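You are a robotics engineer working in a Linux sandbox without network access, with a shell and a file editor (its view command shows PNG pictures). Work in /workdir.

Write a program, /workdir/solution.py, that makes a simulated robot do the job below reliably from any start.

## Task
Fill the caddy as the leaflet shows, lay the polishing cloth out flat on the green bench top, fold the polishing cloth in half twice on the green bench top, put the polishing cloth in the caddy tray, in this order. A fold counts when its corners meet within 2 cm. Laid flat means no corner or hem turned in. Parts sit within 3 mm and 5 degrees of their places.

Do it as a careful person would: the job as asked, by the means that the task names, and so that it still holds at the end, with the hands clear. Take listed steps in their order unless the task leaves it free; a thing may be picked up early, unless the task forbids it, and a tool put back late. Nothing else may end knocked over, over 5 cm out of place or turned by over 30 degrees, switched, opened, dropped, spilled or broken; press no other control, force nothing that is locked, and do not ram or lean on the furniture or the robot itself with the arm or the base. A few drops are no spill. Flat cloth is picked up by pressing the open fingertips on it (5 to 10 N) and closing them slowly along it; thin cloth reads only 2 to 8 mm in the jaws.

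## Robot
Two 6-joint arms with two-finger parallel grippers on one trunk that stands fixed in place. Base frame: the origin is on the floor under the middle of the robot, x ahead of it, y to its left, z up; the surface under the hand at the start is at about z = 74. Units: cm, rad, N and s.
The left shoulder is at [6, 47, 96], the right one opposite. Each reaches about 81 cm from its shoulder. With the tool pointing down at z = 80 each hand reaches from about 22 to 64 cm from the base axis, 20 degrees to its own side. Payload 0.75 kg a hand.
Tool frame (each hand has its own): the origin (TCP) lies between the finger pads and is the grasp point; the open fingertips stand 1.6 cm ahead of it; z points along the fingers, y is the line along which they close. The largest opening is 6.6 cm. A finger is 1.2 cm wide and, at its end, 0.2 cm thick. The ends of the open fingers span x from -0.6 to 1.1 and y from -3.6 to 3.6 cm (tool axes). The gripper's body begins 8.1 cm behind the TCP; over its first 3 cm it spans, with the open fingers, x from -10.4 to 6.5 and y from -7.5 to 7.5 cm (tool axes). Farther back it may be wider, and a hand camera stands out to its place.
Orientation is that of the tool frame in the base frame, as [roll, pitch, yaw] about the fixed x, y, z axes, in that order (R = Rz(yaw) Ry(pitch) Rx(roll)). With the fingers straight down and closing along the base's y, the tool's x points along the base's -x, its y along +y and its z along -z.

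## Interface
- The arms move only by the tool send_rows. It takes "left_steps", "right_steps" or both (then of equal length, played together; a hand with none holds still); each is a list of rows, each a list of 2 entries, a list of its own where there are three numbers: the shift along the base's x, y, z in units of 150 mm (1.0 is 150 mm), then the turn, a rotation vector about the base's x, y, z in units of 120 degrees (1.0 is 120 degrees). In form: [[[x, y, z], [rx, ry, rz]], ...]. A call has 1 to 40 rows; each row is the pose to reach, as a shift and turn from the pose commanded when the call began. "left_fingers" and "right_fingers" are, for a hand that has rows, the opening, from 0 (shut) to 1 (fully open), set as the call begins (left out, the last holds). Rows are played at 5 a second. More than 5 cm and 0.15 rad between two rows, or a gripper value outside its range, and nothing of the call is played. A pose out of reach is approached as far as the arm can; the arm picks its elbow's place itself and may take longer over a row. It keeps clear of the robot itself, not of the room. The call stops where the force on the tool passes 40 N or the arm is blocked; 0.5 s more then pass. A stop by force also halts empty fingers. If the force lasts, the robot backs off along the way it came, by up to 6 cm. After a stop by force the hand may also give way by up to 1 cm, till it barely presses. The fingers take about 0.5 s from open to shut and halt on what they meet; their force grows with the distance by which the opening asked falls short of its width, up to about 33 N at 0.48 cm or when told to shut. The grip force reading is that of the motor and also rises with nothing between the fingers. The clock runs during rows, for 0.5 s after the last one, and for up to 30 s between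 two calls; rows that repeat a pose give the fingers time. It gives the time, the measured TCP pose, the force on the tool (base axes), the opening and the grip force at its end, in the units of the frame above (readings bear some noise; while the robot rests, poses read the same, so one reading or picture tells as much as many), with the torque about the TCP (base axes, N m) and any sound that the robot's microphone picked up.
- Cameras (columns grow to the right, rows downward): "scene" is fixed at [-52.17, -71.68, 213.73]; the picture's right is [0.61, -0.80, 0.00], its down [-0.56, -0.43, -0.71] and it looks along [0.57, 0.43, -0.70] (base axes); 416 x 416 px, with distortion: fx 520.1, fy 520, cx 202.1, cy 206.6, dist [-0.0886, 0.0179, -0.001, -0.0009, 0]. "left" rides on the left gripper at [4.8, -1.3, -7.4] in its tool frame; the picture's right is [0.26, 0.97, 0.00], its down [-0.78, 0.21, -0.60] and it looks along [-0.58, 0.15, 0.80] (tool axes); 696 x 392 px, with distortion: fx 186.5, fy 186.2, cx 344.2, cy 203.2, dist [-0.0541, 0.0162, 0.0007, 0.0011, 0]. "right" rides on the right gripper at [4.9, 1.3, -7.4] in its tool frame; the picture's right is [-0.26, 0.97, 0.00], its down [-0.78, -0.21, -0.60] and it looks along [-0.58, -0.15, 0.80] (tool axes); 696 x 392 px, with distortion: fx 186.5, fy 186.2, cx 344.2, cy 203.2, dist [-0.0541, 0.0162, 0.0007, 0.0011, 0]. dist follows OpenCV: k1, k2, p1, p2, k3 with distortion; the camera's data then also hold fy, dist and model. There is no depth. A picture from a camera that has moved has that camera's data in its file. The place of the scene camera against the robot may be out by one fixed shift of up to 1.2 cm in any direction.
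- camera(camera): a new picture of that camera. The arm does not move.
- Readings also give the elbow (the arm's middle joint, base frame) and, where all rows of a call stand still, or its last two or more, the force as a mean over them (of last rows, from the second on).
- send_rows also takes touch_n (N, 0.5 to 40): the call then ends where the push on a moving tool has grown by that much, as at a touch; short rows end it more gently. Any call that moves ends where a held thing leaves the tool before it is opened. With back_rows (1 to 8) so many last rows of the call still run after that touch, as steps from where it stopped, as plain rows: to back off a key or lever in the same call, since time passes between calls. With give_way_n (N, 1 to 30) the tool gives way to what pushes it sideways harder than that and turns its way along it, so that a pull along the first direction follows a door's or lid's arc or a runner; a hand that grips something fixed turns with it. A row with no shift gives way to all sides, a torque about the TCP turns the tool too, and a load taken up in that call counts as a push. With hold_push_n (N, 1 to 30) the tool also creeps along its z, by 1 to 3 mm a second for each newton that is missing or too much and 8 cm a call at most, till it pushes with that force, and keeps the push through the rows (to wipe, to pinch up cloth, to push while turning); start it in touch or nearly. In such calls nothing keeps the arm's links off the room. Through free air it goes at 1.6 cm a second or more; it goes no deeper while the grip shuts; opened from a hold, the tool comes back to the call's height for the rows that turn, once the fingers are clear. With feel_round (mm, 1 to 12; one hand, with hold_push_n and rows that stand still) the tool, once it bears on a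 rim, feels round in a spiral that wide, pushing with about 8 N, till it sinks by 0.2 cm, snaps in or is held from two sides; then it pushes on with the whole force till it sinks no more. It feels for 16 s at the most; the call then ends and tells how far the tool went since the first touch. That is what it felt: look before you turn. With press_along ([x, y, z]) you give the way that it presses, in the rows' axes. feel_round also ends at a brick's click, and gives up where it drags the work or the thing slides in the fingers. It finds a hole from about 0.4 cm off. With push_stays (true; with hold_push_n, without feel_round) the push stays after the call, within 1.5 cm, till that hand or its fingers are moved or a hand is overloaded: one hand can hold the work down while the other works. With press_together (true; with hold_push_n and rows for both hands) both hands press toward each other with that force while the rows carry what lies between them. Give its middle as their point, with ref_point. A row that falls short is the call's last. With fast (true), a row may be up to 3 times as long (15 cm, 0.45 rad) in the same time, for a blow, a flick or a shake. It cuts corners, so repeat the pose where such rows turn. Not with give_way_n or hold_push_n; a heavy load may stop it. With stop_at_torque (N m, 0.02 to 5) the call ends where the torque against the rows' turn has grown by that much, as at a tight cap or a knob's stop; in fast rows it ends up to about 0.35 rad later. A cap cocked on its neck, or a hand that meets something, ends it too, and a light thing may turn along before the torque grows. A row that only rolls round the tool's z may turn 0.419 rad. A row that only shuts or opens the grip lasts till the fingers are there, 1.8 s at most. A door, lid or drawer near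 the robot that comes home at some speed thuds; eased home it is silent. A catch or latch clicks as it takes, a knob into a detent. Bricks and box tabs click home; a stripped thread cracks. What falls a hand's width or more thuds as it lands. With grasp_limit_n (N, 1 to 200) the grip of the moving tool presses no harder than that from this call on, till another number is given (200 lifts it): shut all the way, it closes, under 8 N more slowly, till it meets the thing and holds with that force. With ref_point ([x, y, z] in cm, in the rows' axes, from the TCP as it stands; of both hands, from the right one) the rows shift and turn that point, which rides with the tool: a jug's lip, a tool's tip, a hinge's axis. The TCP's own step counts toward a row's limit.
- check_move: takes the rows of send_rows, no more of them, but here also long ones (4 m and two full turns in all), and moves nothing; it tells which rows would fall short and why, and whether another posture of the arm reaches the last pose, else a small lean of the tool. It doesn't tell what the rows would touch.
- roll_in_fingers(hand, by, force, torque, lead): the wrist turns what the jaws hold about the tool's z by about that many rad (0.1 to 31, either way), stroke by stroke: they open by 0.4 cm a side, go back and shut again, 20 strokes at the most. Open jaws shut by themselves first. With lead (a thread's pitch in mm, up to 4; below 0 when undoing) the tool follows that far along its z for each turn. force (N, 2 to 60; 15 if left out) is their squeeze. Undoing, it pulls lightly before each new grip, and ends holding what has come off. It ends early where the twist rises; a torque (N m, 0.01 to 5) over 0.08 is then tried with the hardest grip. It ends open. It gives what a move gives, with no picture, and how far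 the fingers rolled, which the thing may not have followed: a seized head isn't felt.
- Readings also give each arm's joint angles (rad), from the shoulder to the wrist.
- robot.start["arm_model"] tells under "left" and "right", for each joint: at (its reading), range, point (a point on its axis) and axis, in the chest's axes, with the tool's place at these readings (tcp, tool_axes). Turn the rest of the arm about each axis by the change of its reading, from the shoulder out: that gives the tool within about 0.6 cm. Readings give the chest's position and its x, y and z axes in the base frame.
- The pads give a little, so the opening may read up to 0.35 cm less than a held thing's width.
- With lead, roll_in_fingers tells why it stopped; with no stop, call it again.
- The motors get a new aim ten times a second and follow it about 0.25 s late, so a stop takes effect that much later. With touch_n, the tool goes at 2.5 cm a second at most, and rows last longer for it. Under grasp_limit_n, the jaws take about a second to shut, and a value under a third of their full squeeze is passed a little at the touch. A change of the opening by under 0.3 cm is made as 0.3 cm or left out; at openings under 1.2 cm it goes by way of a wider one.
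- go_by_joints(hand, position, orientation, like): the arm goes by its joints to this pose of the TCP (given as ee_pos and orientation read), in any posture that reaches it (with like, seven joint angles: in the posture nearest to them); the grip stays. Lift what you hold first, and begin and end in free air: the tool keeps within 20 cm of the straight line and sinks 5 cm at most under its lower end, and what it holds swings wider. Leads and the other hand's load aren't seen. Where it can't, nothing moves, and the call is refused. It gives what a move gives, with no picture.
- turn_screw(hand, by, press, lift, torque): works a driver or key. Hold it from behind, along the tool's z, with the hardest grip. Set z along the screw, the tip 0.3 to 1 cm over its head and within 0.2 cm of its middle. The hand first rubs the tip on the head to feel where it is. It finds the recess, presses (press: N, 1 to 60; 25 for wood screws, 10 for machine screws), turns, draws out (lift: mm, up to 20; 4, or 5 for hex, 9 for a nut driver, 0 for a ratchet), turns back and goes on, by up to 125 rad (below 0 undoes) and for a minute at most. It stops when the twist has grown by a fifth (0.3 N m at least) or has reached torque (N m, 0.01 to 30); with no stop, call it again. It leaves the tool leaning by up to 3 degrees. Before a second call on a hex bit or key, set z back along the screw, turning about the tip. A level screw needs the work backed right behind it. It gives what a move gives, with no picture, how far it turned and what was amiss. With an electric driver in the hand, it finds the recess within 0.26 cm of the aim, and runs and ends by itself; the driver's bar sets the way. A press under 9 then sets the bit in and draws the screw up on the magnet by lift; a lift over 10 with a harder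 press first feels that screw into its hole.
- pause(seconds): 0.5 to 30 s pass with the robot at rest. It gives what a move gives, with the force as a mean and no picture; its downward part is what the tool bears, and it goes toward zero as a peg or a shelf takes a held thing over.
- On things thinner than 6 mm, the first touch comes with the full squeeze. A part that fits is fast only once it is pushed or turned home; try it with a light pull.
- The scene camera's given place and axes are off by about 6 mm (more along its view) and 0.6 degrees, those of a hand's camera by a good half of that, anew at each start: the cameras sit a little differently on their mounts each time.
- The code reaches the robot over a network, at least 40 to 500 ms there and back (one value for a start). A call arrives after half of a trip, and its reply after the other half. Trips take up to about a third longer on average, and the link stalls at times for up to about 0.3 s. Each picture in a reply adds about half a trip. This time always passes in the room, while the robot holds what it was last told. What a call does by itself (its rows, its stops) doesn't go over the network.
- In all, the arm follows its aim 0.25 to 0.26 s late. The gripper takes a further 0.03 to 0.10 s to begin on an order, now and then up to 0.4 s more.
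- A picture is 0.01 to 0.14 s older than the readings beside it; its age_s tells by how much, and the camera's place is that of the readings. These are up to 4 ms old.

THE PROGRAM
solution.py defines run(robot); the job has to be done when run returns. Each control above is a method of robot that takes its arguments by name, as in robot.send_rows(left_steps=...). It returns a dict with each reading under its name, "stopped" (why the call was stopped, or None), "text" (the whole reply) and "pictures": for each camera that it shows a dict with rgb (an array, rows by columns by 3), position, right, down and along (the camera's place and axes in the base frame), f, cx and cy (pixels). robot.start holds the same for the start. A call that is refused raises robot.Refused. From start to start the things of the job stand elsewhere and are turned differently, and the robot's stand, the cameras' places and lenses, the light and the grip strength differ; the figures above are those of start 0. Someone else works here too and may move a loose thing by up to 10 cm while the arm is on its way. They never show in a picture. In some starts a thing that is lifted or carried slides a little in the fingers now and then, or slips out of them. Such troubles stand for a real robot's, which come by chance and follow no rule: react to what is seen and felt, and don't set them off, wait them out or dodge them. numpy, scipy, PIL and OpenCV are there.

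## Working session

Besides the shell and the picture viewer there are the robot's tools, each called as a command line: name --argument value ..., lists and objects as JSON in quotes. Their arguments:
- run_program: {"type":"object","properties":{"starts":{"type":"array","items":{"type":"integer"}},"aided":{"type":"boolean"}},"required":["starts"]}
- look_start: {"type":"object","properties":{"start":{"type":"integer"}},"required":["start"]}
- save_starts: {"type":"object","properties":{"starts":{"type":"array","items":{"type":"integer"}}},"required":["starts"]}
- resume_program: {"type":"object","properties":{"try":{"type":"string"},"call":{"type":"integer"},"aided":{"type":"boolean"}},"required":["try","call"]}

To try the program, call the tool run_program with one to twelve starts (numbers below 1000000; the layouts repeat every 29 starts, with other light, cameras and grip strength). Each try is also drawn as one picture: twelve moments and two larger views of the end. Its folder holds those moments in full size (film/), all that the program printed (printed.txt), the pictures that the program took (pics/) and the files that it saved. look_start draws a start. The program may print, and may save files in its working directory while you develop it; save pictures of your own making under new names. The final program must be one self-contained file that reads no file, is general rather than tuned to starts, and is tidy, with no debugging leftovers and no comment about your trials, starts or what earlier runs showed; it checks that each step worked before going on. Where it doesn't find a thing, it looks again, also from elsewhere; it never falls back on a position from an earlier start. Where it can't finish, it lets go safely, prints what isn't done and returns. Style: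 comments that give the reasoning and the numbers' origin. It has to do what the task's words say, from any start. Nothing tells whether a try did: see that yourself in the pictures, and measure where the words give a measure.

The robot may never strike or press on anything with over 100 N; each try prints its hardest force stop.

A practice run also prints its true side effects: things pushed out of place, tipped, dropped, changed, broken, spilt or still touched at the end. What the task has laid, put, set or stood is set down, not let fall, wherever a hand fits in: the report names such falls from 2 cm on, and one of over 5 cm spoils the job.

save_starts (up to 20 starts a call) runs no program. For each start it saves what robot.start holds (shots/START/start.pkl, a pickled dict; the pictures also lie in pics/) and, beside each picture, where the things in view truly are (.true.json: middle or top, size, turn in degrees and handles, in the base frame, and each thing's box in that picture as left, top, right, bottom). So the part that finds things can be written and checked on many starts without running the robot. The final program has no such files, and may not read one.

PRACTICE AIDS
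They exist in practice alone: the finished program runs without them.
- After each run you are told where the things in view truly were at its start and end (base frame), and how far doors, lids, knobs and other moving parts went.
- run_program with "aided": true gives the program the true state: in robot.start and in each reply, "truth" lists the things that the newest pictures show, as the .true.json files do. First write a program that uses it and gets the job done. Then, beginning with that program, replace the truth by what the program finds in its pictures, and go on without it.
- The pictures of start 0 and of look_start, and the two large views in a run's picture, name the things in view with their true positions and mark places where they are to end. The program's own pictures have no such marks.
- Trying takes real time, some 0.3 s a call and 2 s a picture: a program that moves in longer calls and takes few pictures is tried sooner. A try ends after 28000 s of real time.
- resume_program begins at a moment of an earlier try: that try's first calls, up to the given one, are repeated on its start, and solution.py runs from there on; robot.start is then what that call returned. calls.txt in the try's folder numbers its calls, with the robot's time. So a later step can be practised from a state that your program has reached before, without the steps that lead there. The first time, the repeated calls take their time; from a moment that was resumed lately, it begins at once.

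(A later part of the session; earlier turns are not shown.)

```bash
cd /workdir; for s in 540 541 543 546 547 549 550; do echo "== $s"; grep -E "^V |^ *(end|shut|down|fold end|lifted|far|laid|left off|released|side|up|drawn|in tray|TRAY|LOOK fold_again|LOOK fold_once)" runs/058_start$s/log.txt | cut -c1-260; done
```

```text
== 540
V {'taut': 0, 'lrise': 0, 'side': (5.0, 0.25, 1.6, 0.0), 'more': 2.0, 'rise': 0.9, 'back': 0.35, 'lean': 0.3, 'extra': 0.3, 'way': 3.5, 'open': 4.5, 'steep': ((0.15, 1.0), (1, 3.0)), 'steps': ((3.0, 0, 0.35), (2.2, 0, 0.6), (1.3, 0.35, 0.7))}
  shut [[[0.48, -0.04, 0.28], 0.18, 32.8]]
  up [0.14] 71.4 T[[38.6,-28.4,0.1],[34.7,-36.7,0.4],[51.7,-33.2,0.1],[47.2,-25.4,2.4]] open 0.22 top 79.9
  shut [[[0.48, 0.36, 0.17], 0.29, 6.9]]
  up [0.29] 143.8 T[[42.5,-19.4,0.1],[30.6,3.8,3.2],[46.2,-18.9,0.1],[24.4,-34.7,-0.5]] open 0.45 top 79.2
  shut [[[0.64, 0.25, 0.2], 0.54, 8.1]]
  up [0.5] 171.6 T[[40.8,-16.2,0.9],[30.6,3.9,3.0],[46.4,-17.4,0.2],[24.9,-34.8,-0.3]] open 0.43 top 79.0
  shut [[[-0.28, 0.43, 0.19], 0.43, 33.1]]
  up [0.43] 197.5 T[[43.9,-16.4,1.2],[30.5,4.0,2.9],[46.4,-18.1,0.1],[25.2,-34.7,0.0]] open 0.42 top 78.9
  laid T[[55.0,-20.9,5.5],[51.9,1.9,5.6],[56.7,-20.3,3.0],[33.2,-28.9,1.7]] open 0.31 top 81.4
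  shut [[[0.14, 0.04, 0.18], 0.22, 32.3]]
  up [0.22] 239.9 T[[57.3,-23.9,1.3],[52.1,0.6,0.1],[58.3,-22.9,0.1],[34.1,-27.4,4.4]] open 0.38 top 79.8
  shut [[[-0.02, 0.64, 0.24], 0.0, 23.7]]
  up [0.0] 308.4 T[[50.1,-20.1,0.1],[31.1,4.3,2.3],[47.3,-17.5,0.3],[26.6,-36.6,1.4]] open 0.5 top 79.6
  shut [[[0.06, 0.66, 0.27], 0.07, 1.2]]
  up [0.04] 324.2 T[[50.4,-19.8,0.1],[31.1,4.4,2.2],[47.9,-17.1,0.3],[26.5,-36.2,1.3]] open 0.5 top 79.4
  shut [[[-0.39, 0.81, 0.24], 0.29, 32.8]]
  up [0.29] 338.8 T[[48.7,-17.9,0.1],[31.1,4.4,2.2],[47.6,-16.9,2.1],[26.8,-35.9,1.3]] open 0.45 top 79.1
  shut [[[0.59, 0.22, 0.2], 0.25, 7.5]]
  up [0.25] 368.1 T[[50.0,-18.6,0.1],[31.1,4.5,2.1],[46.4,-17.4,0.7],[27.4,-36.0,1.2]] open 0.49 top 79.1
  laid T[[28.2,-0.7,0.1],[52.2,1.7,3.8],[57.7,-21.0,3.7],[33.0,-31.4,0.1]] open 0.74 top 81.1
  shut [[[0.09, -0.61, 0.3], 0.29, 4.3]]
  up [0.29] 416.3 T[[29.4,-0.3,1.2],[55.8,-1.9,0.1],[57.7,-17.5,0.1],[32.0,-30.8,0.1]] open 0.74 top 77.8
  shut [[[-0.12, 0.12, 0.1], 0.4, 6.7]]
  up [0.22] 434.2 T[[29.3,-0.2,1.1],[55.8,-1.9,0.2],[57.5,-19.5,0.1],[33.0,-30.4,2.5]] open 0.72 top 77.8
  laid T[[32.6,3.5,4.9],[59.6,3.4,0.1],[60.0,-27.6,0.1],[33.1,-27.9,6.0]] open 0.85 top 80.9
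  shut [[[0.24, -0.34, 0.21], 0.4, 4.7], [[0.25, 0.17, 0.15], 0.25, 14.0]]
  up [0.22, 0.25] 498.5 T[[30.0,3.2,0.9],[57.2,3.5,0.2],[57.0,-28.0,0.1],[30.2,-28.0,0.1]] open 0.88 top 76.8
  laid T[[24.6,-15.9,1.2],[24.4,-15.5,0.2],[54.8,-24.0,0.1],[54.6,-24.3,0.1]] open 0.48 top 76.7
LOOK fold_once 228 523.3 1 0.52 [32.35, 15.93, 31.7, 15.65] 0.32 T[[24.7,-15.8,1.2],[24.5,-15.5,0.2],[54.9,-24.1,0.1],[54.6,-24.3,0.1]] open 0.51 top 75.3
  end 230 [24.91, -13.3] 0.9300000071525574 25.05 T[[24.7,-15.8,1.2],[24.5,-15.5,0.2],[54.9,-24.1,0.1],[54.6,-24.3,0.1]] open 0.51 top 75.3
  down [-0.28, -0.79, 6.59, 9.2] T[[24.9,-15.7,1.1],[24.6,-15.3,0.3],[54.9,-24.1,0.1],[54.6,-24.3,0.1]] open 0.51 top 75.2
  shut [26.17, -12.24, 75.77] 0.29 544.8 T[[28.2,-14.9,5.2],[25.3,-14.3,3.4],[53.0,-23.6,0.1],[52.1,-23.7,0.1]] open 0.48 top 79.2
  down 0.29 T[[28.7,-15.4,5.4],[25.9,-14.8,3.7],[53.0,-23.6,0.1],[52.1,-23.7,0.1]] open 0.48 top 79.4
  fold end 250 [-2.14, -1.2] 0.8899999856948853 [25.5, -2.65, 74.1]
  shut [1.17, 0.29, 0.65, 9.7] T[[28.7,-15.6,5.6],[25.8,-14.9,3.8],[53.1,-22.9,0.1],[52.3,-22.9,0.1]] open 0.46 top 79.6
  lifted 261 0.65 0.29 stayed 0.0 10.0 T[[28.5,-16.8,8.9],[27.0,-15.3,6.8],[53.1,-22.9,0.1],[52.3,-22.9,0.1]] open 0.43 top 82.9
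  far 264 [50.86, -6.9, 74.0] [45.58, -21.56, 74.0] T[[31.2,-17.8,13.7],[29.9,-16.3,11.9],[45.7,-21.5,0.1],[44.9,-21.5,0.1]] open 0.3 top 87.7
  laid [44.57, -17.58, 74.0] [44.51, -17.41, 75.2] [47.62, -8.5, 75.11] [1.0, -3.0, 7.9] T[[44.6,-20.5,3.9],[42.3,-18.4,2.1],[45.8,-21.5,0.1],[45.3,-21.6,0.1]] open 0.24 top 77.9
  left off [44.58, -17.38, 75.08] T[[44.6,-20.6,3.7],[42.5,-18.4,2.0],[45.7,-21.5,0.1],[45.3,-21.6,0.2]] open 0.24 top 77.7
  released [47.83, -19.21, 80.97] T[[46.0,-22.0,0.1],[44.9,-20.9,2.2],[45.7,-21.5,0.1],[45.3,-21.6,0.1]] open 0.26 top 76.2
LOOK fold_again 278 608.2 2 0.26 [15.68, 15.8, 15.67, 16.13] 1.06 T[[46.0,-22.0,0.1],[45.0,-20.9,2.1],[45.7,-21.5,0.1],[45.3,-21.6,0.1]] open 0.26 top 76.2
  side [5.0, 0.25, 1.6, 0.0] -0.0 0.55 [42.53, -6.49, 74.2] 0.28 T[[46.0,-22.0,0.1],[45.0,-20.9,2.1],[45.7,-21.5,0.1],[45.3,-21.6,0.1]] open 0.26 top 76.2
  shut [3.53, 0.56, 0.32, 9.6] T[[46.3,-22.4,0.1],[45.4,-21.3,1.8],[45.6,-22.0,0.1],[45.3,-22.1,0.2]] open 0.24 top 77.0
  up 295 [43.92, -8.8, 74.0] [42.96, -4.84, 74.1] [0.97, -0.25, 0.0] 0.32 stayed 0.67 T[[46.6,-21.2,0.1],[45.6,-20.2,1.8],[45.7,-21.7,0.1],[45.7,-20.9,0.3]] open 0.24 top 79.6
TRAY 307 669.5 0.24 [15.53, 15.53, 15.3, 14.43] 1.07 [[-8.47, -22.99], [-13.23, -37.78], [1.62, -41.48], [6.29, -27.82]] T[[46.6,-21.7,0.1],[45.5,-20.7,1.9],[45.5,-21.9,0.1],[45.7,-21.4,0.3]] open 0.26 top 77.4
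== 541
V {'taut': 0, 'lrise': 0.3, 'side': (4.0, 0.42, 1.6, 0.0), 'more': 2.0, 'rise': 0.9, 'back': 0.35, 'lean': 0.3, 'extra': 0.3, 'way': 3.5, 'open': 4.5, 'steep': ((0.15, 1.0), (1, 3.0)), 'steps': ((3.0, 0, 0.35), (2.2, 0, 0.6), (1.3, 0.35, 0.7))}
  shut [[[0.49, 0.17, 0.33], 0.38, 30.0]]
  up [0.32] 68.8 T[[42.2,-24.3,1.9],[39.4,-34.4,0.1],[57.2,-32.1,0.2],[54.2,-23.7,1.8]] open 0.22 top 80.7
  shut [[[-0.08, 0.15, 0.14], 0.46, 5.1]]
  up [0.23] 178.3 T[[48.0,-14.1,0.9],[29.5,1.6,7.2],[45.5,-20.2,0.1],[28.8,-38.5,0.2]] open 0.5 top 81.2
  laid T[[53.0,-22.4,4.6],[51.0,-0.2,8.8],[27.6,3.0,0.1],[27.9,-28.7,0.6]] open 0.76 top 82.8
  shut [[[0.19, -0.5, 0.15], 0.26, 7.1]]
  up [0.26] 226.0 T[[57.2,-23.1,0.1],[50.5,2.5,0.1],[28.8,3.9,0.1],[27.0,-27.7,0.5]] open 0.77 top 77.0
  shut [[[0.18, 0.34, 0.06], 0.29, 5.2]]
  up [0.26] 243.1 T[[56.1,-24.7,0.1],[50.4,2.6,0.1],[29.0,4.0,0.2],[28.5,-27.5,0.6]] open 0.74 top 77.5
  laid T[[60.5,-27.0,0.1],[59.4,3.4,0.1],[34.5,3.5,4.1],[33.6,-28.3,3.5]] open 0.81 top 81.3
  shut [[[0.03, -0.48, 0.27], 0.29, 5.0]]
  up [0.29] 295.8 T[[59.9,-27.0,0.1],[59.4,3.4,0.1],[37.1,3.5,0.1],[28.5,-26.4,0.3]] open 0.88 top 76.2
  shut [[[0.05, 0.26, 0.04], 0.29, 6.1]]
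  up [0.29] 311.8 T[[58.3,-27.8,0.1],[59.4,3.3,0.1],[37.2,3.5,0.1],[30.4,-26.9,0.7]] open 0.85 top 77.5
  laid T[[31.3,-26.7,0.4],[34.3,4.1,0.1],[51.6,1.0,0.3],[51.1,-29.5,2.9]] open 0.68 top 80.1
  shut [[[0.13, -0.62, 0.14], 0.29, 5.0]]
  up [0.26] 357.5 T[[30.8,-26.3,0.4],[35.4,4.7,0.1],[49.5,1.5,0.2],[49.7,-28.5,0.2]] open 0.67 top 77.0
  shut [[[0.16, 0.23, 0.09], 0.29, 5.8]]
  up [0.26] 373.4 T[[32.1,-25.9,0.5],[35.6,4.7,0.1],[49.4,1.4,0.2],[47.9,-28.7,0.2]] open 0.62 top 77.2
  laid T[[33.2,-28.2,4.4],[33.7,3.4,4.0],[59.2,3.1,0.1],[60.2,-27.8,0.1]] open 0.82 top 81.2
  shut [[[0.16, -0.13, 0.14], 0.67, 3.1], [[0.14, 0.11, 0.07], 0.26, 20.5]]
  up [0.23, 0.23] 434.7 T[[30.4,-27.8,0.6],[30.2,3.7,0.8],[57.8,3.5,0.1],[58.0,-27.8,0.1]] open 0.89 top 77.0
  laid T[[55.4,-24.6,0.7],[25.4,-15.0,0.6],[25.7,-14.5,0.1],[55.6,-24.4,0.1]] open 0.46 top 76.9
LOOK fold_once 195 465.8 2 0.52 [31.88, 15.76, 32.17, 15.65] 0.48 T[[55.4,-24.6,0.7],[25.5,-14.9,0.6],[25.7,-14.5,0.1],[55.6,-24.4,0.1]] open 0.52 top 75.1
  end 197 [25.97, -12.21] 0.8999999761581421 25.8 T[[55.4,-24.6,0.7],[25.5,-14.9,0.6],[25.7,-14.5,0.1],[55.6,-24.4,0.1]] open 0.52 top 75.1
  down [-0.59, -0.83, 6.58, 10.9] T[[55.4,-24.6,0.7],[25.5,-14.9,0.6],[25.8,-14.4,0.1],[55.6,-24.4,0.1]] open 0.52 top 75.0
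  shut [26.8, -11.39, 75.77] 0.23 486.4 T[[53.0,-24.4,0.7],[27.1,-14.3,4.1],[26.4,-13.7,3.3],[53.3,-24.2,0.1]] open 0.5 top 78.1
  down 0.23 T[[53.0,-24.4,0.7],[27.8,-14.9,4.2],[27.1,-14.2,3.4],[53.3,-24.2,0.1]] open 0.49 top 78.2
  fold end 217 [-1.91, -0.2] 0.8999999761581421 [27.61, -0.86, 74.1]
  shut [1.71, 0.42, 0.23, 3.8] T[[53.0,-24.4,0.8],[27.7,-15.1,4.3],[27.2,-14.4,3.6],[53.3,-24.2,0.1]] open 0.48 top 78.3
  lifted 230 0.2 0.23 stayed 0.0 11.0 T[[53.0,-24.4,0.8],[28.3,-15.8,7.2],[27.7,-14.4,6.8],[53.3,-24.2,0.1]] open 0.45 top 81.2
  far 233 [52.59, -7.21, 74.0] [47.4, -22.15, 74.0] T[[46.7,-21.9,0.8],[31.5,-17.0,12.2],[30.7,-15.5,11.7],[47.0,-21.7,0.1]] open 0.33 top 86.2
  laid [46.35, -18.18, 74.0] [45.78, -17.5, 75.02] [50.04, -7.85, 75.02] [-3.6, 4.1, 8.0] T[[47.1,-22.4,0.6],[45.8,-20.0,3.4],[43.9,-18.4,2.4],[47.2,-22.3,0.1]] open 0.25 top 77.4
  left off [46.38, -18.0, 75.01] T[[47.9,-22.9,0.6],[46.2,-20.4,3.5],[44.5,-18.8,2.4],[48.0,-22.7,0.1]] open 0.25 top 77.5
  released [50.1, -20.44, 81.1] T[[47.5,-23.2,0.4],[48.5,-23.3,0.2],[45.1,-20.5,3.3],[47.6,-22.9,0.1]] open 0.26 top 77.3
LOOK fold_again 247 544.2 2 0.25 [15.82, 15.84, 15.52, 15.64] 0.72 T[[47.5,-23.2,0.4],[48.5,-23.3,0.2],[45.1,-20.5,3.3],[47.6,-22.9,0.1]] open 0.26 top 77.3
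  side [4.0, 0.42, 1.6, 0.0] -0.0 0.81 [46.55, -7.29, 74.2] 0.42 T[[47.5,-23.2,0.4],[48.5,-23.3,0.2],[45.1,-20.5,3.3],[47.6,-22.9,0.1]] open 0.26 top 77.3
  shut [2.98, 0.98, 0.23, 8.4] T[[47.0,-23.9,0.4],[48.1,-24.1,0.2],[44.8,-21.2,3.3],[47.2,-23.6,0.1]] open 0.25 top 77.3
  up 262 [47.76, -9.45, 74.0] [47.09, -6.03, 74.1] [0.92, -0.39, 0.0] 0.23 stayed 0.0 T[[47.2,-23.5,0.4],[48.3,-23.7,0.4],[44.8,-21.2,3.3],[47.3,-23.4,0.1]] open 0.25 top 77.6
  drawn [41.8, 26.03, 76.88] T[[45.3,11.4,1.1],[46.3,11.4,1.1],[44.2,12.3,3.2],[45.1,11.3,0.8]] open 0.25 top 78.3
  in tray T[[45.3,11.4,1.1],[46.2,11.4,1.1],[44.2,12.3,3.2],[45.1,11.3,0.7]] open 0.26 top 77.5
TRAY 269 581.9 0.26 [16.0, 16.21, 16.16, 15.76] 0.47 [[-12.71, 9.4], [-15.02, -6.64], [1.06, -8.25], [3.16, 7.37]] T[[45.3,11.4,1.1],[46.2,11.4,1.1],[44.2,12.3,3.2],[45.1,11.3,0.7]] open 0.26 top 77.5
== 543
V {'taut': 0.3, 'lrise': 0.3, 'side': (5.0, 0.25, 1.6, 0.0), 'more': 2.0, 'rise': 0.9, 'back': 0.35, 'lean': 0.3, 'extra': 0.3, 'way': 3.5, 'open': 4.5, 'steep': ((0.15, 1.0), (1, 3.0)), 'steps': ((3.0, 0, 0.35), (2.2, 0, 0.6), (1.3, 0.35, 0.7))}
  shut [[[0.26, -0.31, 0.49], 0.73, 16.5]]
  up [0.68] 69.7 T[[42.3,-25.8,0.1],[35.9,-33.1,1.1],[53.6,-37.4,1.3],[54.4,-26.4,0.1]] open 0.23 top 80.4
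  shut [[[0.07, 0.79, 0.47], 0.29, 4.7]]
  up [0.29] 178.6 T[[31.1,4.1,4.0],[46.2,-16.2,0.1],[31.9,-37.9,0.1],[51.6,-14.8,0.1]] open 0.53 top 80.6
  shut [[[0.35, 0.24, 0.48], 0.75, 12.7]]
  up [0.18] 205.7 T[[30.9,4.1,3.8],[46.3,-15.8,0.1],[32.9,-37.4,0.2],[51.9,-12.4,1.1]] open 0.5 top 80.3
  laid T[[52.3,2.3,5.3],[31.5,2.2,0.2],[31.7,-29.0,0.3],[58.9,-18.8,1.3]] open 0.72 top 81.8
  shut [[[-0.08, 0.08, -0.17], 0.39, 4.0]]
  up [0.23] 256.7 T[[54.5,2.0,0.2],[32.8,2.6,0.2],[31.2,-28.9,0.1],[59.4,-18.5,0.1]] open 0.79 top 78.2
  shut [[[0.33, 0.18, 0.28], 0.29, 5.8]]
  up [0.27] 275.1 T[[54.5,2.0,0.2],[33.5,2.2,0.3],[33.5,-28.5,1.3],[59.6,-20.5,0.3]] open 0.76 top 78.1
  laid T[[60.1,4.7,0.1],[33.8,3.2,4.0],[35.1,-28.2,5.0],[61.7,-26.6,0.5]] open 0.84 top 81.2
  shut [[[-0.16, -0.09, -0.15], 0.23, 28.9]]
  up [0.23] 323.9 T[[58.2,5.9,0.1],[30.2,3.5,0.1],[34.2,-27.4,0.9],[61.3,-25.5,0.5]] open 0.89 top 76.8
  shut [[[0.12, 0.28, 0.4], 0.45, 3.4]]
  up [0.21] 341.4 T[[57.7,5.2,0.1],[30.9,3.3,0.3],[32.9,-27.0,0.7],[59.8,-26.1,0.5]] open 0.85 top 77.3
  laid T[[30.6,-1.8,0.3],[51.2,1.4,2.9],[50.3,-28.2,2.0],[36.8,-32.7,0.1]] open 0.66 top 80.6
  shut [[[0.28, -0.09, -0.16], 0.29, 4.7]]
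  up [0.27] 385.8 T[[31.5,-1.1,0.1],[48.7,1.7,0.3],[49.7,-29.1,0.1],[36.3,-32.0,0.1]] open 0.63 top 77.7
  shut [[[0.33, 0.27, 0.31], 0.32, 3.9]]
  up [0.29] 403.4 T[[31.7,-1.3,0.4],[48.6,1.6,0.3],[48.0,-29.5,0.2],[37.6,-31.8,0.1]] open 0.62 top 76.9
  laid T[[32.9,3.6,4.8],[59.5,4.1,0.1],[60.4,-27.1,0.5],[34.2,-28.2,3.6]] open 0.84 top 81.6
  shut [[[0.12, -0.04, -0.15], 0.61, 3.0], [[0.25, 0.13, 0.35], 0.26, 20.8]]
  up [0.23, 0.26] 464.6 T[[29.8,3.4,0.1],[57.9,4.2,0.1],[58.2,-27.2,0.4],[31.1,-27.9,0.1]] open 0.88 top 76.5
  laid T[[23.5,-15.4,0.4],[23.3,-15.5,0.1],[53.8,-22.3,0.1],[52.6,-25.4,0.1]] open 0.47 top 77.3
LOOK fold_once 206 490.9 2 0.5 [31.91, 16.02, 31.5, 14.75] 0.49 T[[23.5,-15.4,0.4],[23.3,-15.5,0.1],[53.6,-22.5,0.1],[52.5,-25.4,0.1]] open 0.5 top 75.8
  end 208 [23.72, -12.34] 0.9100000262260437 23.95 T[[23.5,-15.4,0.4],[23.3,-15.5,0.1],[53.6,-22.5,0.1],[52.5,-25.4,0.1]] open 0.5 top 75.8
  down [-0.18, -0.56, 6.58, 5.0] T[[23.5,-15.4,0.4],[23.3,-15.4,0.1],[53.6,-22.5,0.1],[52.5,-25.4,0.1]] open 0.5 top 75.8
  shut [25.49, -11.61, 75.77] 0.24 513.9 T[[24.3,-15.2,3.3],[24.0,-15.1,2.8],[52.7,-22.2,0.1],[51.5,-25.1,0.1]] open 0.49 top 77.3
  down 0.24 T[[24.9,-15.7,3.5],[24.5,-15.5,3.0],[52.7,-22.2,0.1],[51.5,-25.1,0.1]] open 0.49 top 77.5
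  fold end 231 [-0.29, -0.6] 0.9100000262260437 [26.8, -1.6, 74.1]
  shut [1.56, -0.05, 0.24, -0.5] T[[25.0,-15.7,3.6],[24.6,-15.6,3.2],[52.7,-22.2,0.1],[51.5,-25.2,0.1]] open 0.47 top 77.6
  lifted 243 0.23 0.24 stayed 0.0 10.98 T[[25.8,-15.9,6.1],[25.4,-15.4,5.6],[52.7,-22.2,0.1],[51.5,-25.2,0.1]] open 0.45 top 80.8
  far 246 [50.52, -7.49, 74.0] [44.37, -21.24, 74.0] T[[29.0,-17.4,11.7],[28.8,-17.1,11.3],[45.1,-19.3,0.1],[43.7,-22.2,0.1]] open 0.31 top 86.1
  laid [43.66, -17.2, 74.0] [43.58, -16.96, 75.15] [48.03, -7.77, 75.6] [4.1, -12.6, 1.7] T[[42.9,-21.0,2.2],[42.2,-20.1,2.5],[45.2,-19.3,0.1],[44.0,-22.2,0.1]] open 0.24 top 77.5
  left off [43.65, -16.98, 75.07] T[[43.1,-20.9,2.3],[42.4,-20.1,2.5],[45.2,-19.3,0.1],[44.1,-22.1,0.7]] open 0.25 top 77.2
  released [46.96, -20.15, 80.46] T[[42.9,-22.5,1.0],[42.6,-22.1,2.1],[44.5,-20.1,0.1],[43.1,-22.8,0.2]] open 0.26 top 77.0
LOOK fold_again 260 572.2 2 0.25 [15.94, 15.81, 14.87, 15.55] 0.4 T[[42.9,-22.5,1.0],[42.6,-22.1,2.1],[44.5,-20.1,0.1],[43.1,-22.8,0.2]] open 0.26 top 77.0
  side [5.0, 0.25, 1.6, 0.0] -0.0 0.61 [42.39, -6.71, 74.2] 0.35 T[[42.9,-22.5,1.0],[42.6,-22.1,2.1],[44.5,-20.1,0.1],[43.1,-22.8,0.2]] open 0.26 top 77.0
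  shut [3.03, 0.24, 0.2, 8.9] T[[42.9,-22.6,0.7],[42.7,-22.1,2.0],[44.5,-20.1,0.1],[43.0,-23.0,0.1]] open 0.24 top 77.0
  up 277 [43.6, -8.54, 74.0] [43.32, -4.97, 74.1] [0.88, -0.47, 0.0] 0.2 stayed 0.79 T[[43.2,-22.4,0.9],[43.2,-21.6,1.7],[44.5,-20.1,0.1],[43.0,-22.9,0.1]] open 0.25 top 79.4
TRAY 289 629.2 0.22 [13.28, 18.54, 16.46, 13.24] 2.22 [[-6.19, -19.21], [-14.69, -35.7], [0.77, -41.35], [3.43, -28.37]] T[[43.1,-22.5,0.7],[43.2,-21.7,1.5],[44.5,-20.1,0.1],[43.0,-23.0,0.1]] open 0.26 top 76.9
  side [5.0, 0.25, 1.6, 0.0] -1.2 0.51 [41.25, -6.5, 74.2] 0.28 T[[43.1,-22.5,0.7],[43.2,-21.7,1.5],[44.5,-20.1,0.1],[43.0,-23.0,0.1]] open 0.26 top 76.9
  shut [2.78, 0.05, 0.32, 8.3] T[[43.1,-22.5,0.5],[43.0,-21.0,1.2],[44.5,-20.2,0.1],[43.0,-23.0,0.1]] open 0.23 top 77.8
  up 310 [42.37, -8.36, 74.0] [42.15, -4.94, 74.1] [0.87, -0.5, 0.0] 0.2 stayed 1.0 T[[43.4,-22.4,0.8],[43.3,-20.7,1.2],[44.5,-20.2,0.1],[43.1,-23.1,0.1]] open 0.25 top 80.5
TRAY 322 693.8 0.22 [11.33, 18.49, 16.39, 14.49] 1.56 [[-7.06, -20.02], [-14.34, -37.02], [1.63, -40.7], [2.42, -26.23]] T[[43.3,-22.5,0.6],[43.1,-21.0,1.3],[44.5,-20.2,0.1],[43.1,-23.1,0.1]] open 0.26 top 77.1
== 546
V {'taut': 0.3, 'lrise': 0, 'side': (5.0, 0.25, 1.6, 0.0), 'more': 2.0, 'rise': 0.9, 'back': 0.35, 'lean': 0.3, 'extra': 0.3, 'way': 3.5, 'open': 4.5, 'steep': ((0.15, 1.0), (1, 3.0)), 'steps': ((3.0, 0, 0.35), (2.2, 0, 0.6), (1.3, 0.35, 0.7))}
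  shut [[[-0.18, -0.44, -0.0], 0.36, 11.4]]
  up [0.31] 82.4 T[[48.0,-24.6,0.1],[41.3,-31.6,1.6],[59.4,-37.3,0.1],[59.5,-25.6,0.1]] open 0.24 top 79.9
< truncated lines 144-161 >
....5],[52.7,-23.7,0.2]] open 0.48 top 78.5
  fold end 175 [-3.06, -0.2] 0.9300000071525574 [25.62, -2.24, 74.1]
  shut [1.65, 0.33, 0.41, 10.2] T[[53.5,-22.3,0.1],[26.4,-15.7,3.9],[26.6,-16.0,4.7],[52.7,-22.9,0.2]] open 0.47 top 78.7
  lifted 185 0.36 0.23 stayed 0.0 10.99 T[[53.5,-22.3,0.1],[27.5,-16.0,6.9],[27.3,-16.3,7.7],[52.7,-22.9,0.2]] open 0.44 top 81.9
  far 188 [50.96, -6.15, 74.0] [45.94, -20.4, 74.0] T[[46.5,-20.1,0.1],[30.6,-17.3,11.7],[30.4,-17.4,12.7],[45.7,-20.6,0.2]] open 0.3 top 86.9
  laid [44.9, -16.43, 74.0] [44.49, -15.73, 75.09] [48.35, -6.3, 75.24] [5.2, -10.8, -0.2] T[[46.5,-20.1,0.1],[44.3,-18.1,2.5],[44.3,-18.1,4.0],[45.6,-20.7,0.4]] open 0.23 top 78.0
  left off [44.83, -16.25, 74.93] T[[46.6,-20.6,0.1],[44.6,-18.6,2.4],[44.7,-18.6,3.9],[45.7,-21.2,0.5]] open 0.24 top 77.9
  released [48.7, -19.03, 80.87] T[[46.3,-20.8,0.1],[47.0,-21.4,0.4],[48.8,-22.0,0.1],[45.3,-21.4,0.3]] open 0.28 top 76.5
LOOK fold_again 202 463.5 2 0.27 [16.76, 16.29, 16.53, 15.55] 0.49 T[[46.3,-20.8,0.1],[47.0,-21.4,0.4],[48.8,-22.0,0.1],[45.3,-21.4,0.3]] open 0.28 top 76.5
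  side [5.0, 0.25, 1.6, 0.0] -0.0 0.73 [44.98, -6.48, 74.2] 0.42 T[[46.3,-20.8,0.1],[47.0,-21.4,0.4],[48.8,-22.0,0.1],[45.3,-21.4,0.3]] open 0.28 top 76.5
  shut [3.03, 1.21, 0.32, 8.1] T[[46.2,-20.9,0.1],[46.9,-21.8,0.4],[48.9,-22.3,0.1],[45.3,-21.5,0.3]] open 0.25 top 77.6
  up 220 [46.52, -8.28, 74.0] [45.73, -4.66, 74.1] [0.93, -0.38, 0.0] 0.29 stayed 0.0 T[[46.1,-20.7,0.1],[46.8,-21.1,0.4],[48.9,-21.4,0.1],[45.2,-21.0,0.4]] open 0.25 top 79.1
  drawn [41.26, 25.68, 77.21] T[[44.8,12.7,0.7],[45.8,13.0,1.2],[47.9,13.1,0.7],[44.2,12.7,0.9]] open 0.25 top 79.5
  in tray T[[44.8,12.7,0.7],[45.8,13.0,1.2],[47.9,13.1,0.7],[44.2,12.7,0.9]] open 0.28 top 76.8
TRAY 227 509.7 0.28 [16.57, 16.16, 17.17, 15.67] 0.77 [[-12.21, 10.54], [-14.07, -5.51], [3.04, -6.89], [4.26, 8.74]] T[[44.8,12.7,0.7],[45.8,13.0,1.2],[47.9,13.1,0.7],[44.2,12.7,0.9]] open 0.28 top 76.8
== 547
V {'taut': 0.3, 'lrise': 0.3, 'side': (4.0, 0.42, 1.6, 0.0), 'more': 2.0, 'rise': 0.9, 'back': 0.35, 'lean': 0.3, 'extra': 0.3, 'way': 3.5, 'open': 4.5, 'steep': ((0.15, 1.0), (1, 3.0)), 'steps': ((3.0, 0, 0.35), (2.2, 0, 0.6), (1.3, 0.35, 0.7))}
  shut [[[0.16, -0.34, 0.3], 0.25, 14.8]]
  up [0.24] 79.0 T[[41.6,-24.6,0.1],[38.5,-33.9,1.1],[55.3,-30.7,0.1],[50.7,-20.8,0.1]] open 0.22 top 79.8
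  shut [[[0.19, 0.5, 0.28], 0.31, 3.6]]
  up [0.3] 156.2 T[[40.7,-16.1,0.1],[31.1,4.1,1.0],[47.8,-18.2,0.1],[28.9,-33.6,0.1]] open 0.53 top 79.3
  shut [[[-0.12, 0.52, 0.33], 0.18, 1.1]]
  up [0.0] 187.9 T[[42.3,-17.1,0.1],[31.1,4.1,0.9],[50.4,-20.0,0.1],[28.8,-33.4,0.1]] open 0.56 top 79.1
  shut [[[0.21, 0.36, 0.37], 0.19, 32.2]]
  up [0.19] 199.3 T[[43.4,-17.8,0.1],[31.0,4.1,0.8],[49.3,-18.0,0.1],[29.2,-32.7,0.1]] open 0.5 top 79.0
  laid T[[33.4,-0.3,0.3],[52.7,2.0,3.5],[58.6,-23.6,0.1],[33.2,-31.6,0.1]] open 0.68 top 81.6
  shut [[[-0.02, -0.04, 0.07], 0.28, 7.6]]
  up [0.26] 249.6 T[[34.6,-0.3,0.1],[52.2,0.1,0.1],[57.7,-23.9,0.1],[33.1,-31.6,0.1]] open 0.65 top 79.7
  shut [[[0.08, 0.14, 0.2], 0.28, 7.2]]
  up [0.28] 267.3 T[[34.9,-0.6,0.3],[52.2,0.1,0.1],[57.6,-23.7,0.1],[35.1,-31.8,0.3]] open 0.61 top 79.7
  laid T[[33.0,3.7,4.4],[59.6,3.5,0.1],[60.1,-27.8,0.1],[33.8,-28.2,3.8]] open 0.83 top 81.2
  shut [[[0.04, -0.58, 0.02], 0.28, 7.2], [[-0.11, -0.03, 0.22], 0.24, 26.5]]
  up [0.28, 0.24] 339.1 T[[30.3,3.8,0.2],[57.8,3.6,0.1],[57.8,-27.9,0.1],[30.3,-28.1,0.1]] open 0.9 top 76.7
  laid T[[24.2,-15.5,0.5],[24.5,-15.4,0.2],[55.0,-24.0,0.1],[54.7,-24.6,0.1]] open 0.48 top 77.2
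LOOK fold_once 144 364.6 1 0.52 [31.89, 16.01, 31.89, 15.9] 0.47 T[[24.3,-15.4,0.5],[24.5,-15.4,0.2],[54.9,-24.1,0.1],[54.6,-24.7,0.1]] open 0.51 top 75.4
  end 146 [24.79, -12.96] 0.9100000262260437 24.45 T[[24.3,-15.4,0.5],[24.5,-15.4,0.2],[54.9,-24.1,0.1],[54.6,-24.7,0.1]] open 0.51 top 75.4
  down [-0.82, -0.59, 6.59, 9.9] T[[24.5,-15.0,0.4],[24.7,-15.0,0.2],[54.9,-24.1,0.1],[54.6,-24.7,0.1]] open 0.51 top 75.4
  shut [25.45, -11.89, 75.65] 0.25 390.8 T[[25.4,-14.8,3.9],[24.6,-14.3,2.1],[52.6,-24.0,0.1],[51.7,-24.4,0.1]] open 0.49 top 77.9
  down 0.25 T[[26.0,-15.3,4.3],[25.0,-14.8,2.4],[52.6,-24.0,0.1],[51.7,-24.4,0.1]] open 0.49 top 78.3
  fold end 167 [-1.79, 0.2] 0.9300000071525574 [26.28, -1.27, 74.1]
  shut [1.7, 0.34, 0.28, 1.8] T[[26.1,-15.4,4.6],[25.1,-14.7,2.7],[52.6,-24.0,0.1],[51.7,-24.4,0.1]] open 0.47 top 78.6
  lifted 181 0.25 0.24 stayed 0.0 11.54 T[[27.0,-16.2,7.4],[26.3,-14.7,5.7],[52.6,-24.0,0.1],[51.7,-24.4,0.1]] open 0.44 top 81.6
  far 184 [51.5, -8.1, 74.0] [45.45, -22.02, 74.0] T[[29.7,-17.3,12.3],[29.1,-16.2,10.6],[45.7,-22.1,0.1],[44.9,-22.5,0.1]] open 0.32 top 86.4
  laid [44.7, -17.99, 74.0] [44.56, -17.37, 75.2] [49.19, -7.67, 74.89] [-0.2, -5.0, 4.4] T[[44.2,-19.8,3.7],[42.4,-18.4,2.1],[45.8,-22.1,0.1],[45.0,-22.7,0.1]] open 0.26 top 77.7
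  left off [44.61, -17.95, 74.99] T[[44.7,-20.2,3.4],[42.5,-18.9,2.1],[45.8,-22.6,0.1],[44.9,-23.2,0.1]] open 0.26 top 77.4
  released [48.18, -20.2, 81.11] T[[45.8,-22.9,0.5],[43.8,-21.4,2.4],[45.5,-22.7,0.1],[44.6,-23.2,0.1]] open 0.26 top 76.5
LOOK fold_again 195 459.7 1 0.26 [15.84, 16.05, 15.95, 16.14] 0.8 T[[45.8,-22.9,0.5],[43.8,-21.4,2.4],[45.5,-22.7,0.1],[44.6,-23.2,0.1]] open 0.26 top 76.5
  side [4.0, 0.42, 1.6, 0.0] -0.0 0.53 [43.42, -7.28, 74.2] 0.28 T[[45.8,-22.9,0.5],[43.8,-21.4,2.4],[45.5,-22.7,0.1],[44.6,-23.2,0.1]] open 0.26 top 76.5
  shut [2.2, 0.22, 0.41, 9.2] T[[45.7,-23.0,0.4],[43.8,-21.4,2.4],[45.5,-22.7,0.1],[44.6,-23.3,0.1]] open 0.25 top 76.6
  up 211 [45.1, -8.74, 74.0] [44.04, -5.85, 74.1] [0.92, -0.39, 0.0] 0.29 stayed 0.08 T[[45.7,-22.2,0.3],[43.8,-20.6,2.4],[45.5,-22.1,0.1],[44.7,-22.5,0.1]] open 0.24 top 79.5
  drawn [40.33, 26.3, 77.2] T[[45.7,13.4,0.9],[43.3,13.9,3.0],[45.6,13.4,0.7],[44.9,13.1,0.8]] open 0.24 top 79.2
  in tray T[[45.7,13.4,0.9],[43.3,13.9,3.0],[45.6,13.4,0.7],[44.9,13.1,0.8]] open 0.26 top 77.1
TRAY 218 506.4 0.26 [15.71, 16.19, 16.19, 15.95] 0.52 [[-12.5, 10.48], [-13.93, -5.65], [2.22, -6.88], [3.15, 9.04]] T[[45.7,13.4,0.9],[43.3,13.9,3.0],[45.6,13.4,0.7],[44.9,13.1,0.8]] open 0.26 top 77.1
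== 549
V {'taut': 0, 'lrise': 0.3, 'side': (5.0, 0.25, 1.6, 0.0), 'more': 2.0, 'rise': 0.9, 'back': 0.35, 'lean': 0.3, 'extra': 0.3, 'way': 3.5, 'open': 4.5, 'steep': ((0.15, 1.0), (1, 3.0)), 'steps': ((3.0, 0, 0.35), (2.2, 0, 0.6), (1.3, 0.35, 0.7))}
  shut [[[0.27, -0.22, 0.31], 0.17, 30.7]]
  up [0.17] 71.3 T[[45.1,-36.5,0.7],[42.4,-43.6,1.4],[63.1,-41.0,0.1],[55.8,-32.9,4.7]] open 0.22 top 80.5
  shut [[[0.26, 0.47, 0.11], 0.34, 4.6]]
  up [0.28] 145.3 T[[40.0,-21.8,0.1],[30.8,0.4,4.9],[44.2,-21.7,0.1],[23.7,-40.1,-3.4]] open 0.48 top 80.7
  laid T[[30.0,0.9,1.0],[51.4,-1.6,5.6],[53.1,-27.1,3.4],[26.1,-30.0,0.1]] open 0.77 top 81.3
  shut [[[0.09, -0.34, 0.29], 0.28, 5.1]]
  up [0.28] 195.2 T[[31.5,1.9,0.1],[49.6,-5.2,0.2],[56.5,-29.5,0.3],[25.3,-28.5,0.1]] open 0.75 top 76.7
  shut [[[0.24, 0.34, 0.02], 0.31, 4.5]]
  up [0.31] 211.7 T[[31.0,1.5,0.5],[49.2,-5.0,0.3],[54.4,-31.2,2.8],[25.2,-25.7,0.5]] open 0.7 top 77.5
  laid T[[51.5,-3.3,3.4],[31.2,-4.0,0.1],[32.8,-35.2,0.1],[50.5,-30.1,2.4]] open 0.72 top 80.1
  shut [[[-0.17, -0.52, 0.29], 0.28, 8.7]]
  up [0.25] 263.4 T[[45.8,-4.6,0.2],[32.2,-3.3,0.1],[31.7,-34.6,0.1],[51.1,-34.0,0.2]] open 0.73 top 75.8
  shut [[[-0.05, 0.05, 0.04], 0.31, 3.7]]
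  up [0.22] 279.7 T[[45.8,-4.8,0.2],[32.5,-3.2,0.1],[32.9,-34.0,0.8],[49.4,-34.7,0.2]] open 0.68 top 77.6
  laid T[[58.8,-1.0,0.1],[32.2,-0.5,5.5],[33.3,-32.1,4.4],[59.6,-31.8,0.1]] open 0.84 top 81.7
  shut [[[-0.12, 0.0, 0.28], 0.28, 7.8]]
  up [0.28] 336.8 T[[58.7,-0.7,0.1],[31.0,0.6,0.1],[28.4,-30.9,0.1],[59.5,-31.8,0.1]] open 0.96 top 75.9
  shut [[[0.14, 0.18, 0.02], 0.34, 6.0]]
  up [0.31] 355.3 T[[58.6,-0.7,0.1],[30.8,-0.3,0.2],[28.5,-27.6,0.6],[59.5,-31.8,0.1]] open 0.92 top 77.6
  laid T[[30.9,-3.9,0.3],[51.7,-2.8,3.2],[51.0,-29.7,2.4],[32.6,-35.0,0.1]] open 0.73 top 80.9
  shut [[[0.06, 0.04, 0.25], 0.25, 7.0]]
  up [0.25] 405.3 T[[32.1,-3.5,0.1],[47.1,-4.0,0.3],[51.6,-33.9,0.2],[32.5,-35.0,0.1]] open 0.7 top 77.3
  shut [[[0.15, 0.03, 0.04], 0.31, 4.3]]
  up [0.28] 422.6 T[[32.3,-3.8,0.3],[47.1,-4.4,0.3],[49.8,-34.8,0.2],[34.0,-35.0,0.3]] open 0.65 top 77.3
  laid T[[32.1,-0.5,4.9],[60.0,-0.4,0.1],[59.4,-31.7,0.1],[34.4,-31.6,3.9]] open 0.85 top 80.9
  shut [[[0.07, -0.52, 0.14], 0.62, 4.1], [[0.19, 0.07, 0.06], 0.28, 8.7]]
  up [0.2, 0.28] 488.3 T[[30.1,1.0,0.4],[57.8,-0.0,0.1],[56.6,-31.4,0.1],[29.3,-30.7,0.1]] open 0.88 top 76.8
  laid T[[24.6,-15.1,0.6],[24.9,-15.3,0.4],[54.7,-24.1,0.1],[54.7,-24.7,0.3]] open 0.48 top 76.9
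LOOK fold_once 216 515.3 2 0.52 [31.86, 15.74, 31.79, 15.88] 0.3 T[[24.8,-14.8,0.6],[25.1,-15.0,0.4],[54.7,-24.2,0.1],[54.7,-24.9,0.3]] open 0.51 top 75.2
  end 218 [25.43, -12.38] 0.9100000262260437 25.0 T[[24.8,-14.8,0.6],[25.1,-15.0,0.4],[54.7,-24.2,0.1],[54.7,-24.9,0.3]] open 0.51 top 75.2
  down [-0.88, -0.8, 6.55, 11.3] T[[24.9,-14.6,0.7],[25.1,-14.8,0.4],[54.7,-24.2,0.1],[54.7,-24.9,0.3]] open 0.51 top 75.2
  shut [26.15, -11.47, 75.62] 0.25 536.1 T[[26.5,-14.5,4.0],[25.9,-14.6,3.1],[53.0,-23.9,0.1],[52.7,-24.4,0.1]] open 0.5 top 78.0
  down 0.25 T[[27.0,-14.9,4.2],[26.6,-15.0,3.4],[53.0,-23.9,0.1],[52.7,-24.4,0.1]] open 0.49 top 78.2
  fold end 238 [-1.77, 0.0] 0.9300000071525574 [27.35, -1.03, 74.1]
  shut [1.27, 0.28, 0.64, 1.2] T[[27.3,-14.8,4.6],[26.7,-15.0,3.8],[53.0,-23.9,0.1],[52.7,-24.4,0.1]] open 0.48 top 78.6
  lifted 258 0.17 0.25 stayed 0.0 11.02 T[[28.4,-15.8,7.7],[27.9,-15.6,6.8],[53.0,-23.9,0.1],[52.7,-24.4,0.1]] open 0.44 top 81.7
  far 261 [52.12, -7.01, 74.0] [47.21, -19.71, 74.0] T[[30.8,-16.6,12.7],[30.6,-16.4,11.8],[46.2,-21.3,0.1],[45.9,-21.8,0.1]] open 0.32 top 86.7
  laid [46.29, -15.71, 74.0] [45.76, -15.16, 75.13] [50.08, -5.67, 74.86] [7.9, -11.8, -1.4] T[[45.4,-17.9,3.5],[45.1,-18.1,2.1],[46.3,-21.6,0.1],[45.9,-22.1,0.2]] open 0.27 top 77.5
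  left off [46.35, -15.79, 74.9] T[[46.3,-18.2,3.3],[45.7,-18.6,2.1],[46.6,-22.2,0.1],[46.4,-22.8,0.2]] open 0.27 top 77.3
  released [49.99, -18.1, 80.88] T[[47.9,-20.7,0.5],[46.3,-19.9,1.6],[46.5,-22.3,0.1],[46.2,-22.9,0.2]] open 0.28 top 76.5
LOOK fold_again 275 607.1 2 0.27 [15.65, 16.0, 15.67, 17.65] 0.7 T[[47.9,-20.7,0.5],[46.3,-19.9,1.6],[46.5,-22.3,0.1],[46.2,-22.9,0.2]] open 0.28 top 76.5
  side [5.0, 0.25, 1.6, 0.0] 0 0.65 [44.24, -6.21, 74.2] 0.35 T[[47.9,-20.7,0.5],[46.3,-19.9,1.6],[46.5,-22.3,0.1],[46.2,-22.9,0.2]] open 0.28 top 76.5
  shut [3.13, 0.66, 0.2, 11.0] T[[47.7,-21.3,0.4],[46.1,-20.4,1.7],[46.4,-22.5,0.1],[46.1,-23.2,0.2]] open 0.26 top 76.5
  up 290 [45.3, -7.87, 74.0] [44.72, -4.47, 74.1] [0.96, -0.27, 0.0] 0.2 stayed 0.0 T[[47.6,-21.2,0.4],[46.1,-20.0,1.7],[46.4,-22.5,0.1],[46.1,-23.1,0.2]] open 0.26 top 78.9
  side [4.0, 0.42, 1.6, 0.0] -3.5 inf [41.9, -2.15, 74.2] 0.0 T[[49.9,-16.8,0.2],[48.5,-15.4,1.2],[46.1,-22.5,0.1],[45.8,-22.9,0.2]] open 0.28 top 77.8
== 550
V {'taut': 0.3, 'lrise': 0, 'side': (4.0, 0.42, 1.6, 0.0), 'more': 2.0, 'rise': 0.9, 'back': 0.35, 'lean': 0.3, 'extra': 0.3, 'way': 3.5, 'open': 4.5, 'steep': ((0.15, 1.0), (1, 3.0)), 'steps': ((3.0, 0, 0.35), (2.2, 0, 0.6), (1.3, 0.35, 0.7))}
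  shut [[[0.22, -0.05, 0.31], 0.36, 3.1]]
  up [0.23] 83.3 T[[45.7,-30.7,0.1],[44.5,-39.1,0.4],[62.8,-34.5,0.1],[53.2,-21.6,0.1]] open 0.27 top 78.7
  shut [[[0.18, 0.47, 0.28], 0.29, 7.9]]
  up [0.29] 201.9 T[[30.5,4.0,5.3],[46.1,-18.8,0.1],[35.4,-39.3,0.1],[48.5,-16.7,0.1]] open 0.41 top 80.3
  shut [[[0.42, 0.09, 0.3], 0.26, 5.5]]
  up [0.23] 235.3 T[[30.4,4.1,5.2],[45.9,-18.4,0.1],[36.5,-39.0,0.1],[49.0,-16.8,0.3]] open 0.4 top 80.1
  laid T[[51.5,1.8,6.4],[29.4,-1.5,0.1],[32.8,-32.7,0.1],[57.5,-18.9,0.1]] open 0.7 top 81.3
  shut [[[0.14, -0.08, 0.2], 0.26, 7.8]]
  up [0.26] 286.6 T[[52.1,1.7,0.1],[30.8,-0.8,0.1],[32.0,-32.2,0.1],[57.0,-17.9,0.1]] open 0.73 top 78.3
  shut [[[0.14, 0.11, 0.19], 0.31, 6.4]]
  up [0.29] 309.2 T[[52.1,1.7,0.1],[31.5,-1.0,0.1],[33.5,-32.0,0.6],[55.9,-18.2,0.1]] open 0.71 top 77.7
  laid T[[59.4,3.8,0.1],[33.3,3.4,4.3],[33.5,-28.6,4.1],[60.1,-27.4,0.4]] open 0.85 top 81.3
  shut [[[0.17, -0.26, 0.13], 0.34, 3.7], [[0.36, 0.14, 0.24], 0.42, 9.5]]
  up [0.23, 0.29] 382.7 T[[57.6,4.1,0.1],[30.1,3.0,0.1],[30.9,-28.8,0.1],[58.2,-27.6,0.4]] open 0.9 top 76.7
  laid T[[23.8,-15.5,0.1],[24.1,-16.1,0.1],[54.3,-25.4,0.3],[54.1,-24.8,0.1]] open 0.5 top 76.5
LOOK fold_once 158 412.0 2 0.52 [31.74, 15.88, 32.24, 15.72] 0.57 T[[23.8,-15.4,0.1],[24.2,-16.1,0.1],[54.2,-25.5,0.3],[54.0,-24.9,0.1]] open 0.51 top 75.4
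  end 160 [24.35, -12.92] 0.8799999952316284 24.6 T[[23.8,-15.4,0.1],[24.2,-16.1,0.1],[54.2,-25.5,0.3],[54.0,-24.9,0.1]] open 0.51 top 75.4
  down [-0.22, -0.7, 6.55, 10.9] T[[23.9,-15.2,0.1],[24.3,-15.9,0.1],[54.2,-25.5,0.2],[54.0,-24.9,0.1]] open 0.51 top 75.4
  shut [25.66, -12.01, 75.68] 0.23 438.9 T[[25.0,-14.6,3.6],[25.2,-15.3,3.9],[52.3,-25.1,0.3],[52.1,-24.6,0.1]] open 0.49 top 77.9
  down 0.23 T[[25.5,-15.1,3.8],[25.6,-15.8,4.2],[52.3,-25.2,0.3],[52.1,-24.6,0.1]] open 0.49 top 78.2
  fold end 180 [-1.93, 0.0] 0.8999999761581421 [26.3, -1.7, 74.1]
  shut [1.3, 0.28, 0.65, 9.8] T[[25.6,-15.3,4.0],[25.7,-16.0,4.3],[52.2,-25.1,0.3],[52.1,-24.6,0.1]] open 0.48 top 78.3
  lifted 190 0.21 0.23 stayed 0.0 11.01 T[[26.4,-15.1,7.1],[26.7,-16.2,7.0],[52.2,-25.1,0.3],[52.1,-24.6,0.1]] open 0.45 top 81.2
  far 193 [51.66, -7.42, 74.0] [45.89, -22.39, 74.0] T[[29.7,-16.9,11.9],[29.5,-17.7,12.0],[45.5,-22.4,0.3],[45.4,-21.9,0.1]] open 0.32 top 86.3
  laid [44.96, -18.39, 74.0] [44.55, -17.49, 75.18] [48.89, -8.35, 75.03] [0.1, -4.4, 7.6] T[[43.1,-19.9,3.0],[43.7,-21.2,3.0],[45.6,-23.1,0.3],[45.4,-22.5,0.1]] open 0.26 top 77.0
  left off [45.03, -18.22, 75.07] T[[43.5,-20.5,2.9],[44.2,-21.8,3.0],[46.0,-23.8,0.3],[45.9,-23.2,0.1]] open 0.26 top 77.0
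  released [48.62, -21.68, 80.75] T[[45.1,-23.2,0.9],[45.3,-24.5,0.7],[45.3,-24.4,0.3],[45.3,-23.8,0.1]] open 0.27 top 75.9
LOOK fold_again 207 507.0 2 0.26 [15.74, 15.9, 16.09, 16.29] 0.48 T[[45.1,-23.2,0.9],[45.3,-24.5,0.7],[45.3,-24.4,0.3],[45.3,-23.8,0.1]] open 0.27 top 75.9
  side [4.0, 0.42, 1.6, 0.0] -0.0 0.82 [44.86, -7.97, 74.2] 0.42 T[[45.1,-23.2,0.9],[45.3,-24.5,0.7],[45.3,-24.4,0.3],[45.3,-23.8,0.1]] open 0.27 top 75.9
  shut [2.27, 0.57, 0.39, 10.0] T[[45.1,-23.5,0.6],[45.3,-24.5,0.7],[45.3,-24.4,0.3],[45.3,-23.8,0.1]] open 0.26 top 76.0
  up 222 [46.11, -9.88, 74.0] [45.31, -7.02, 74.1] [0.91, -0.42, 0.0] 0.29 stayed 0.0 T[[45.1,-22.9,0.6],[45.4,-23.8,0.7],[45.5,-23.8,0.3],[45.4,-23.3,0.1]] open 0.24 top 79.0
  drawn [40.31, 25.94, 76.99] T[[44.8,13.0,1.4],[45.4,12.9,1.4],[45.4,12.9,0.8],[45.1,12.9,0.7]] open 0.23 top 79.4
  in tray T[[44.8,13.0,1.4],[45.4,12.9,1.4],[45.4,12.9,0.8],[45.1,12.9,0.7]] open 0.26 top 76.3
TRAY 229 552.5 0.26 [15.43, 16.35, 16.59, 15.94] 0.5 [[-12.78, 10.4], [-14.82, -5.82], [1.74, -6.9], [2.59, 9.01]] T[[44.8,13.0,1.4],[45.4,12.9,1.4],[45.4,12.9,0.8],[45.1,12.9,0.7]] open 0.26 top 76.3
```

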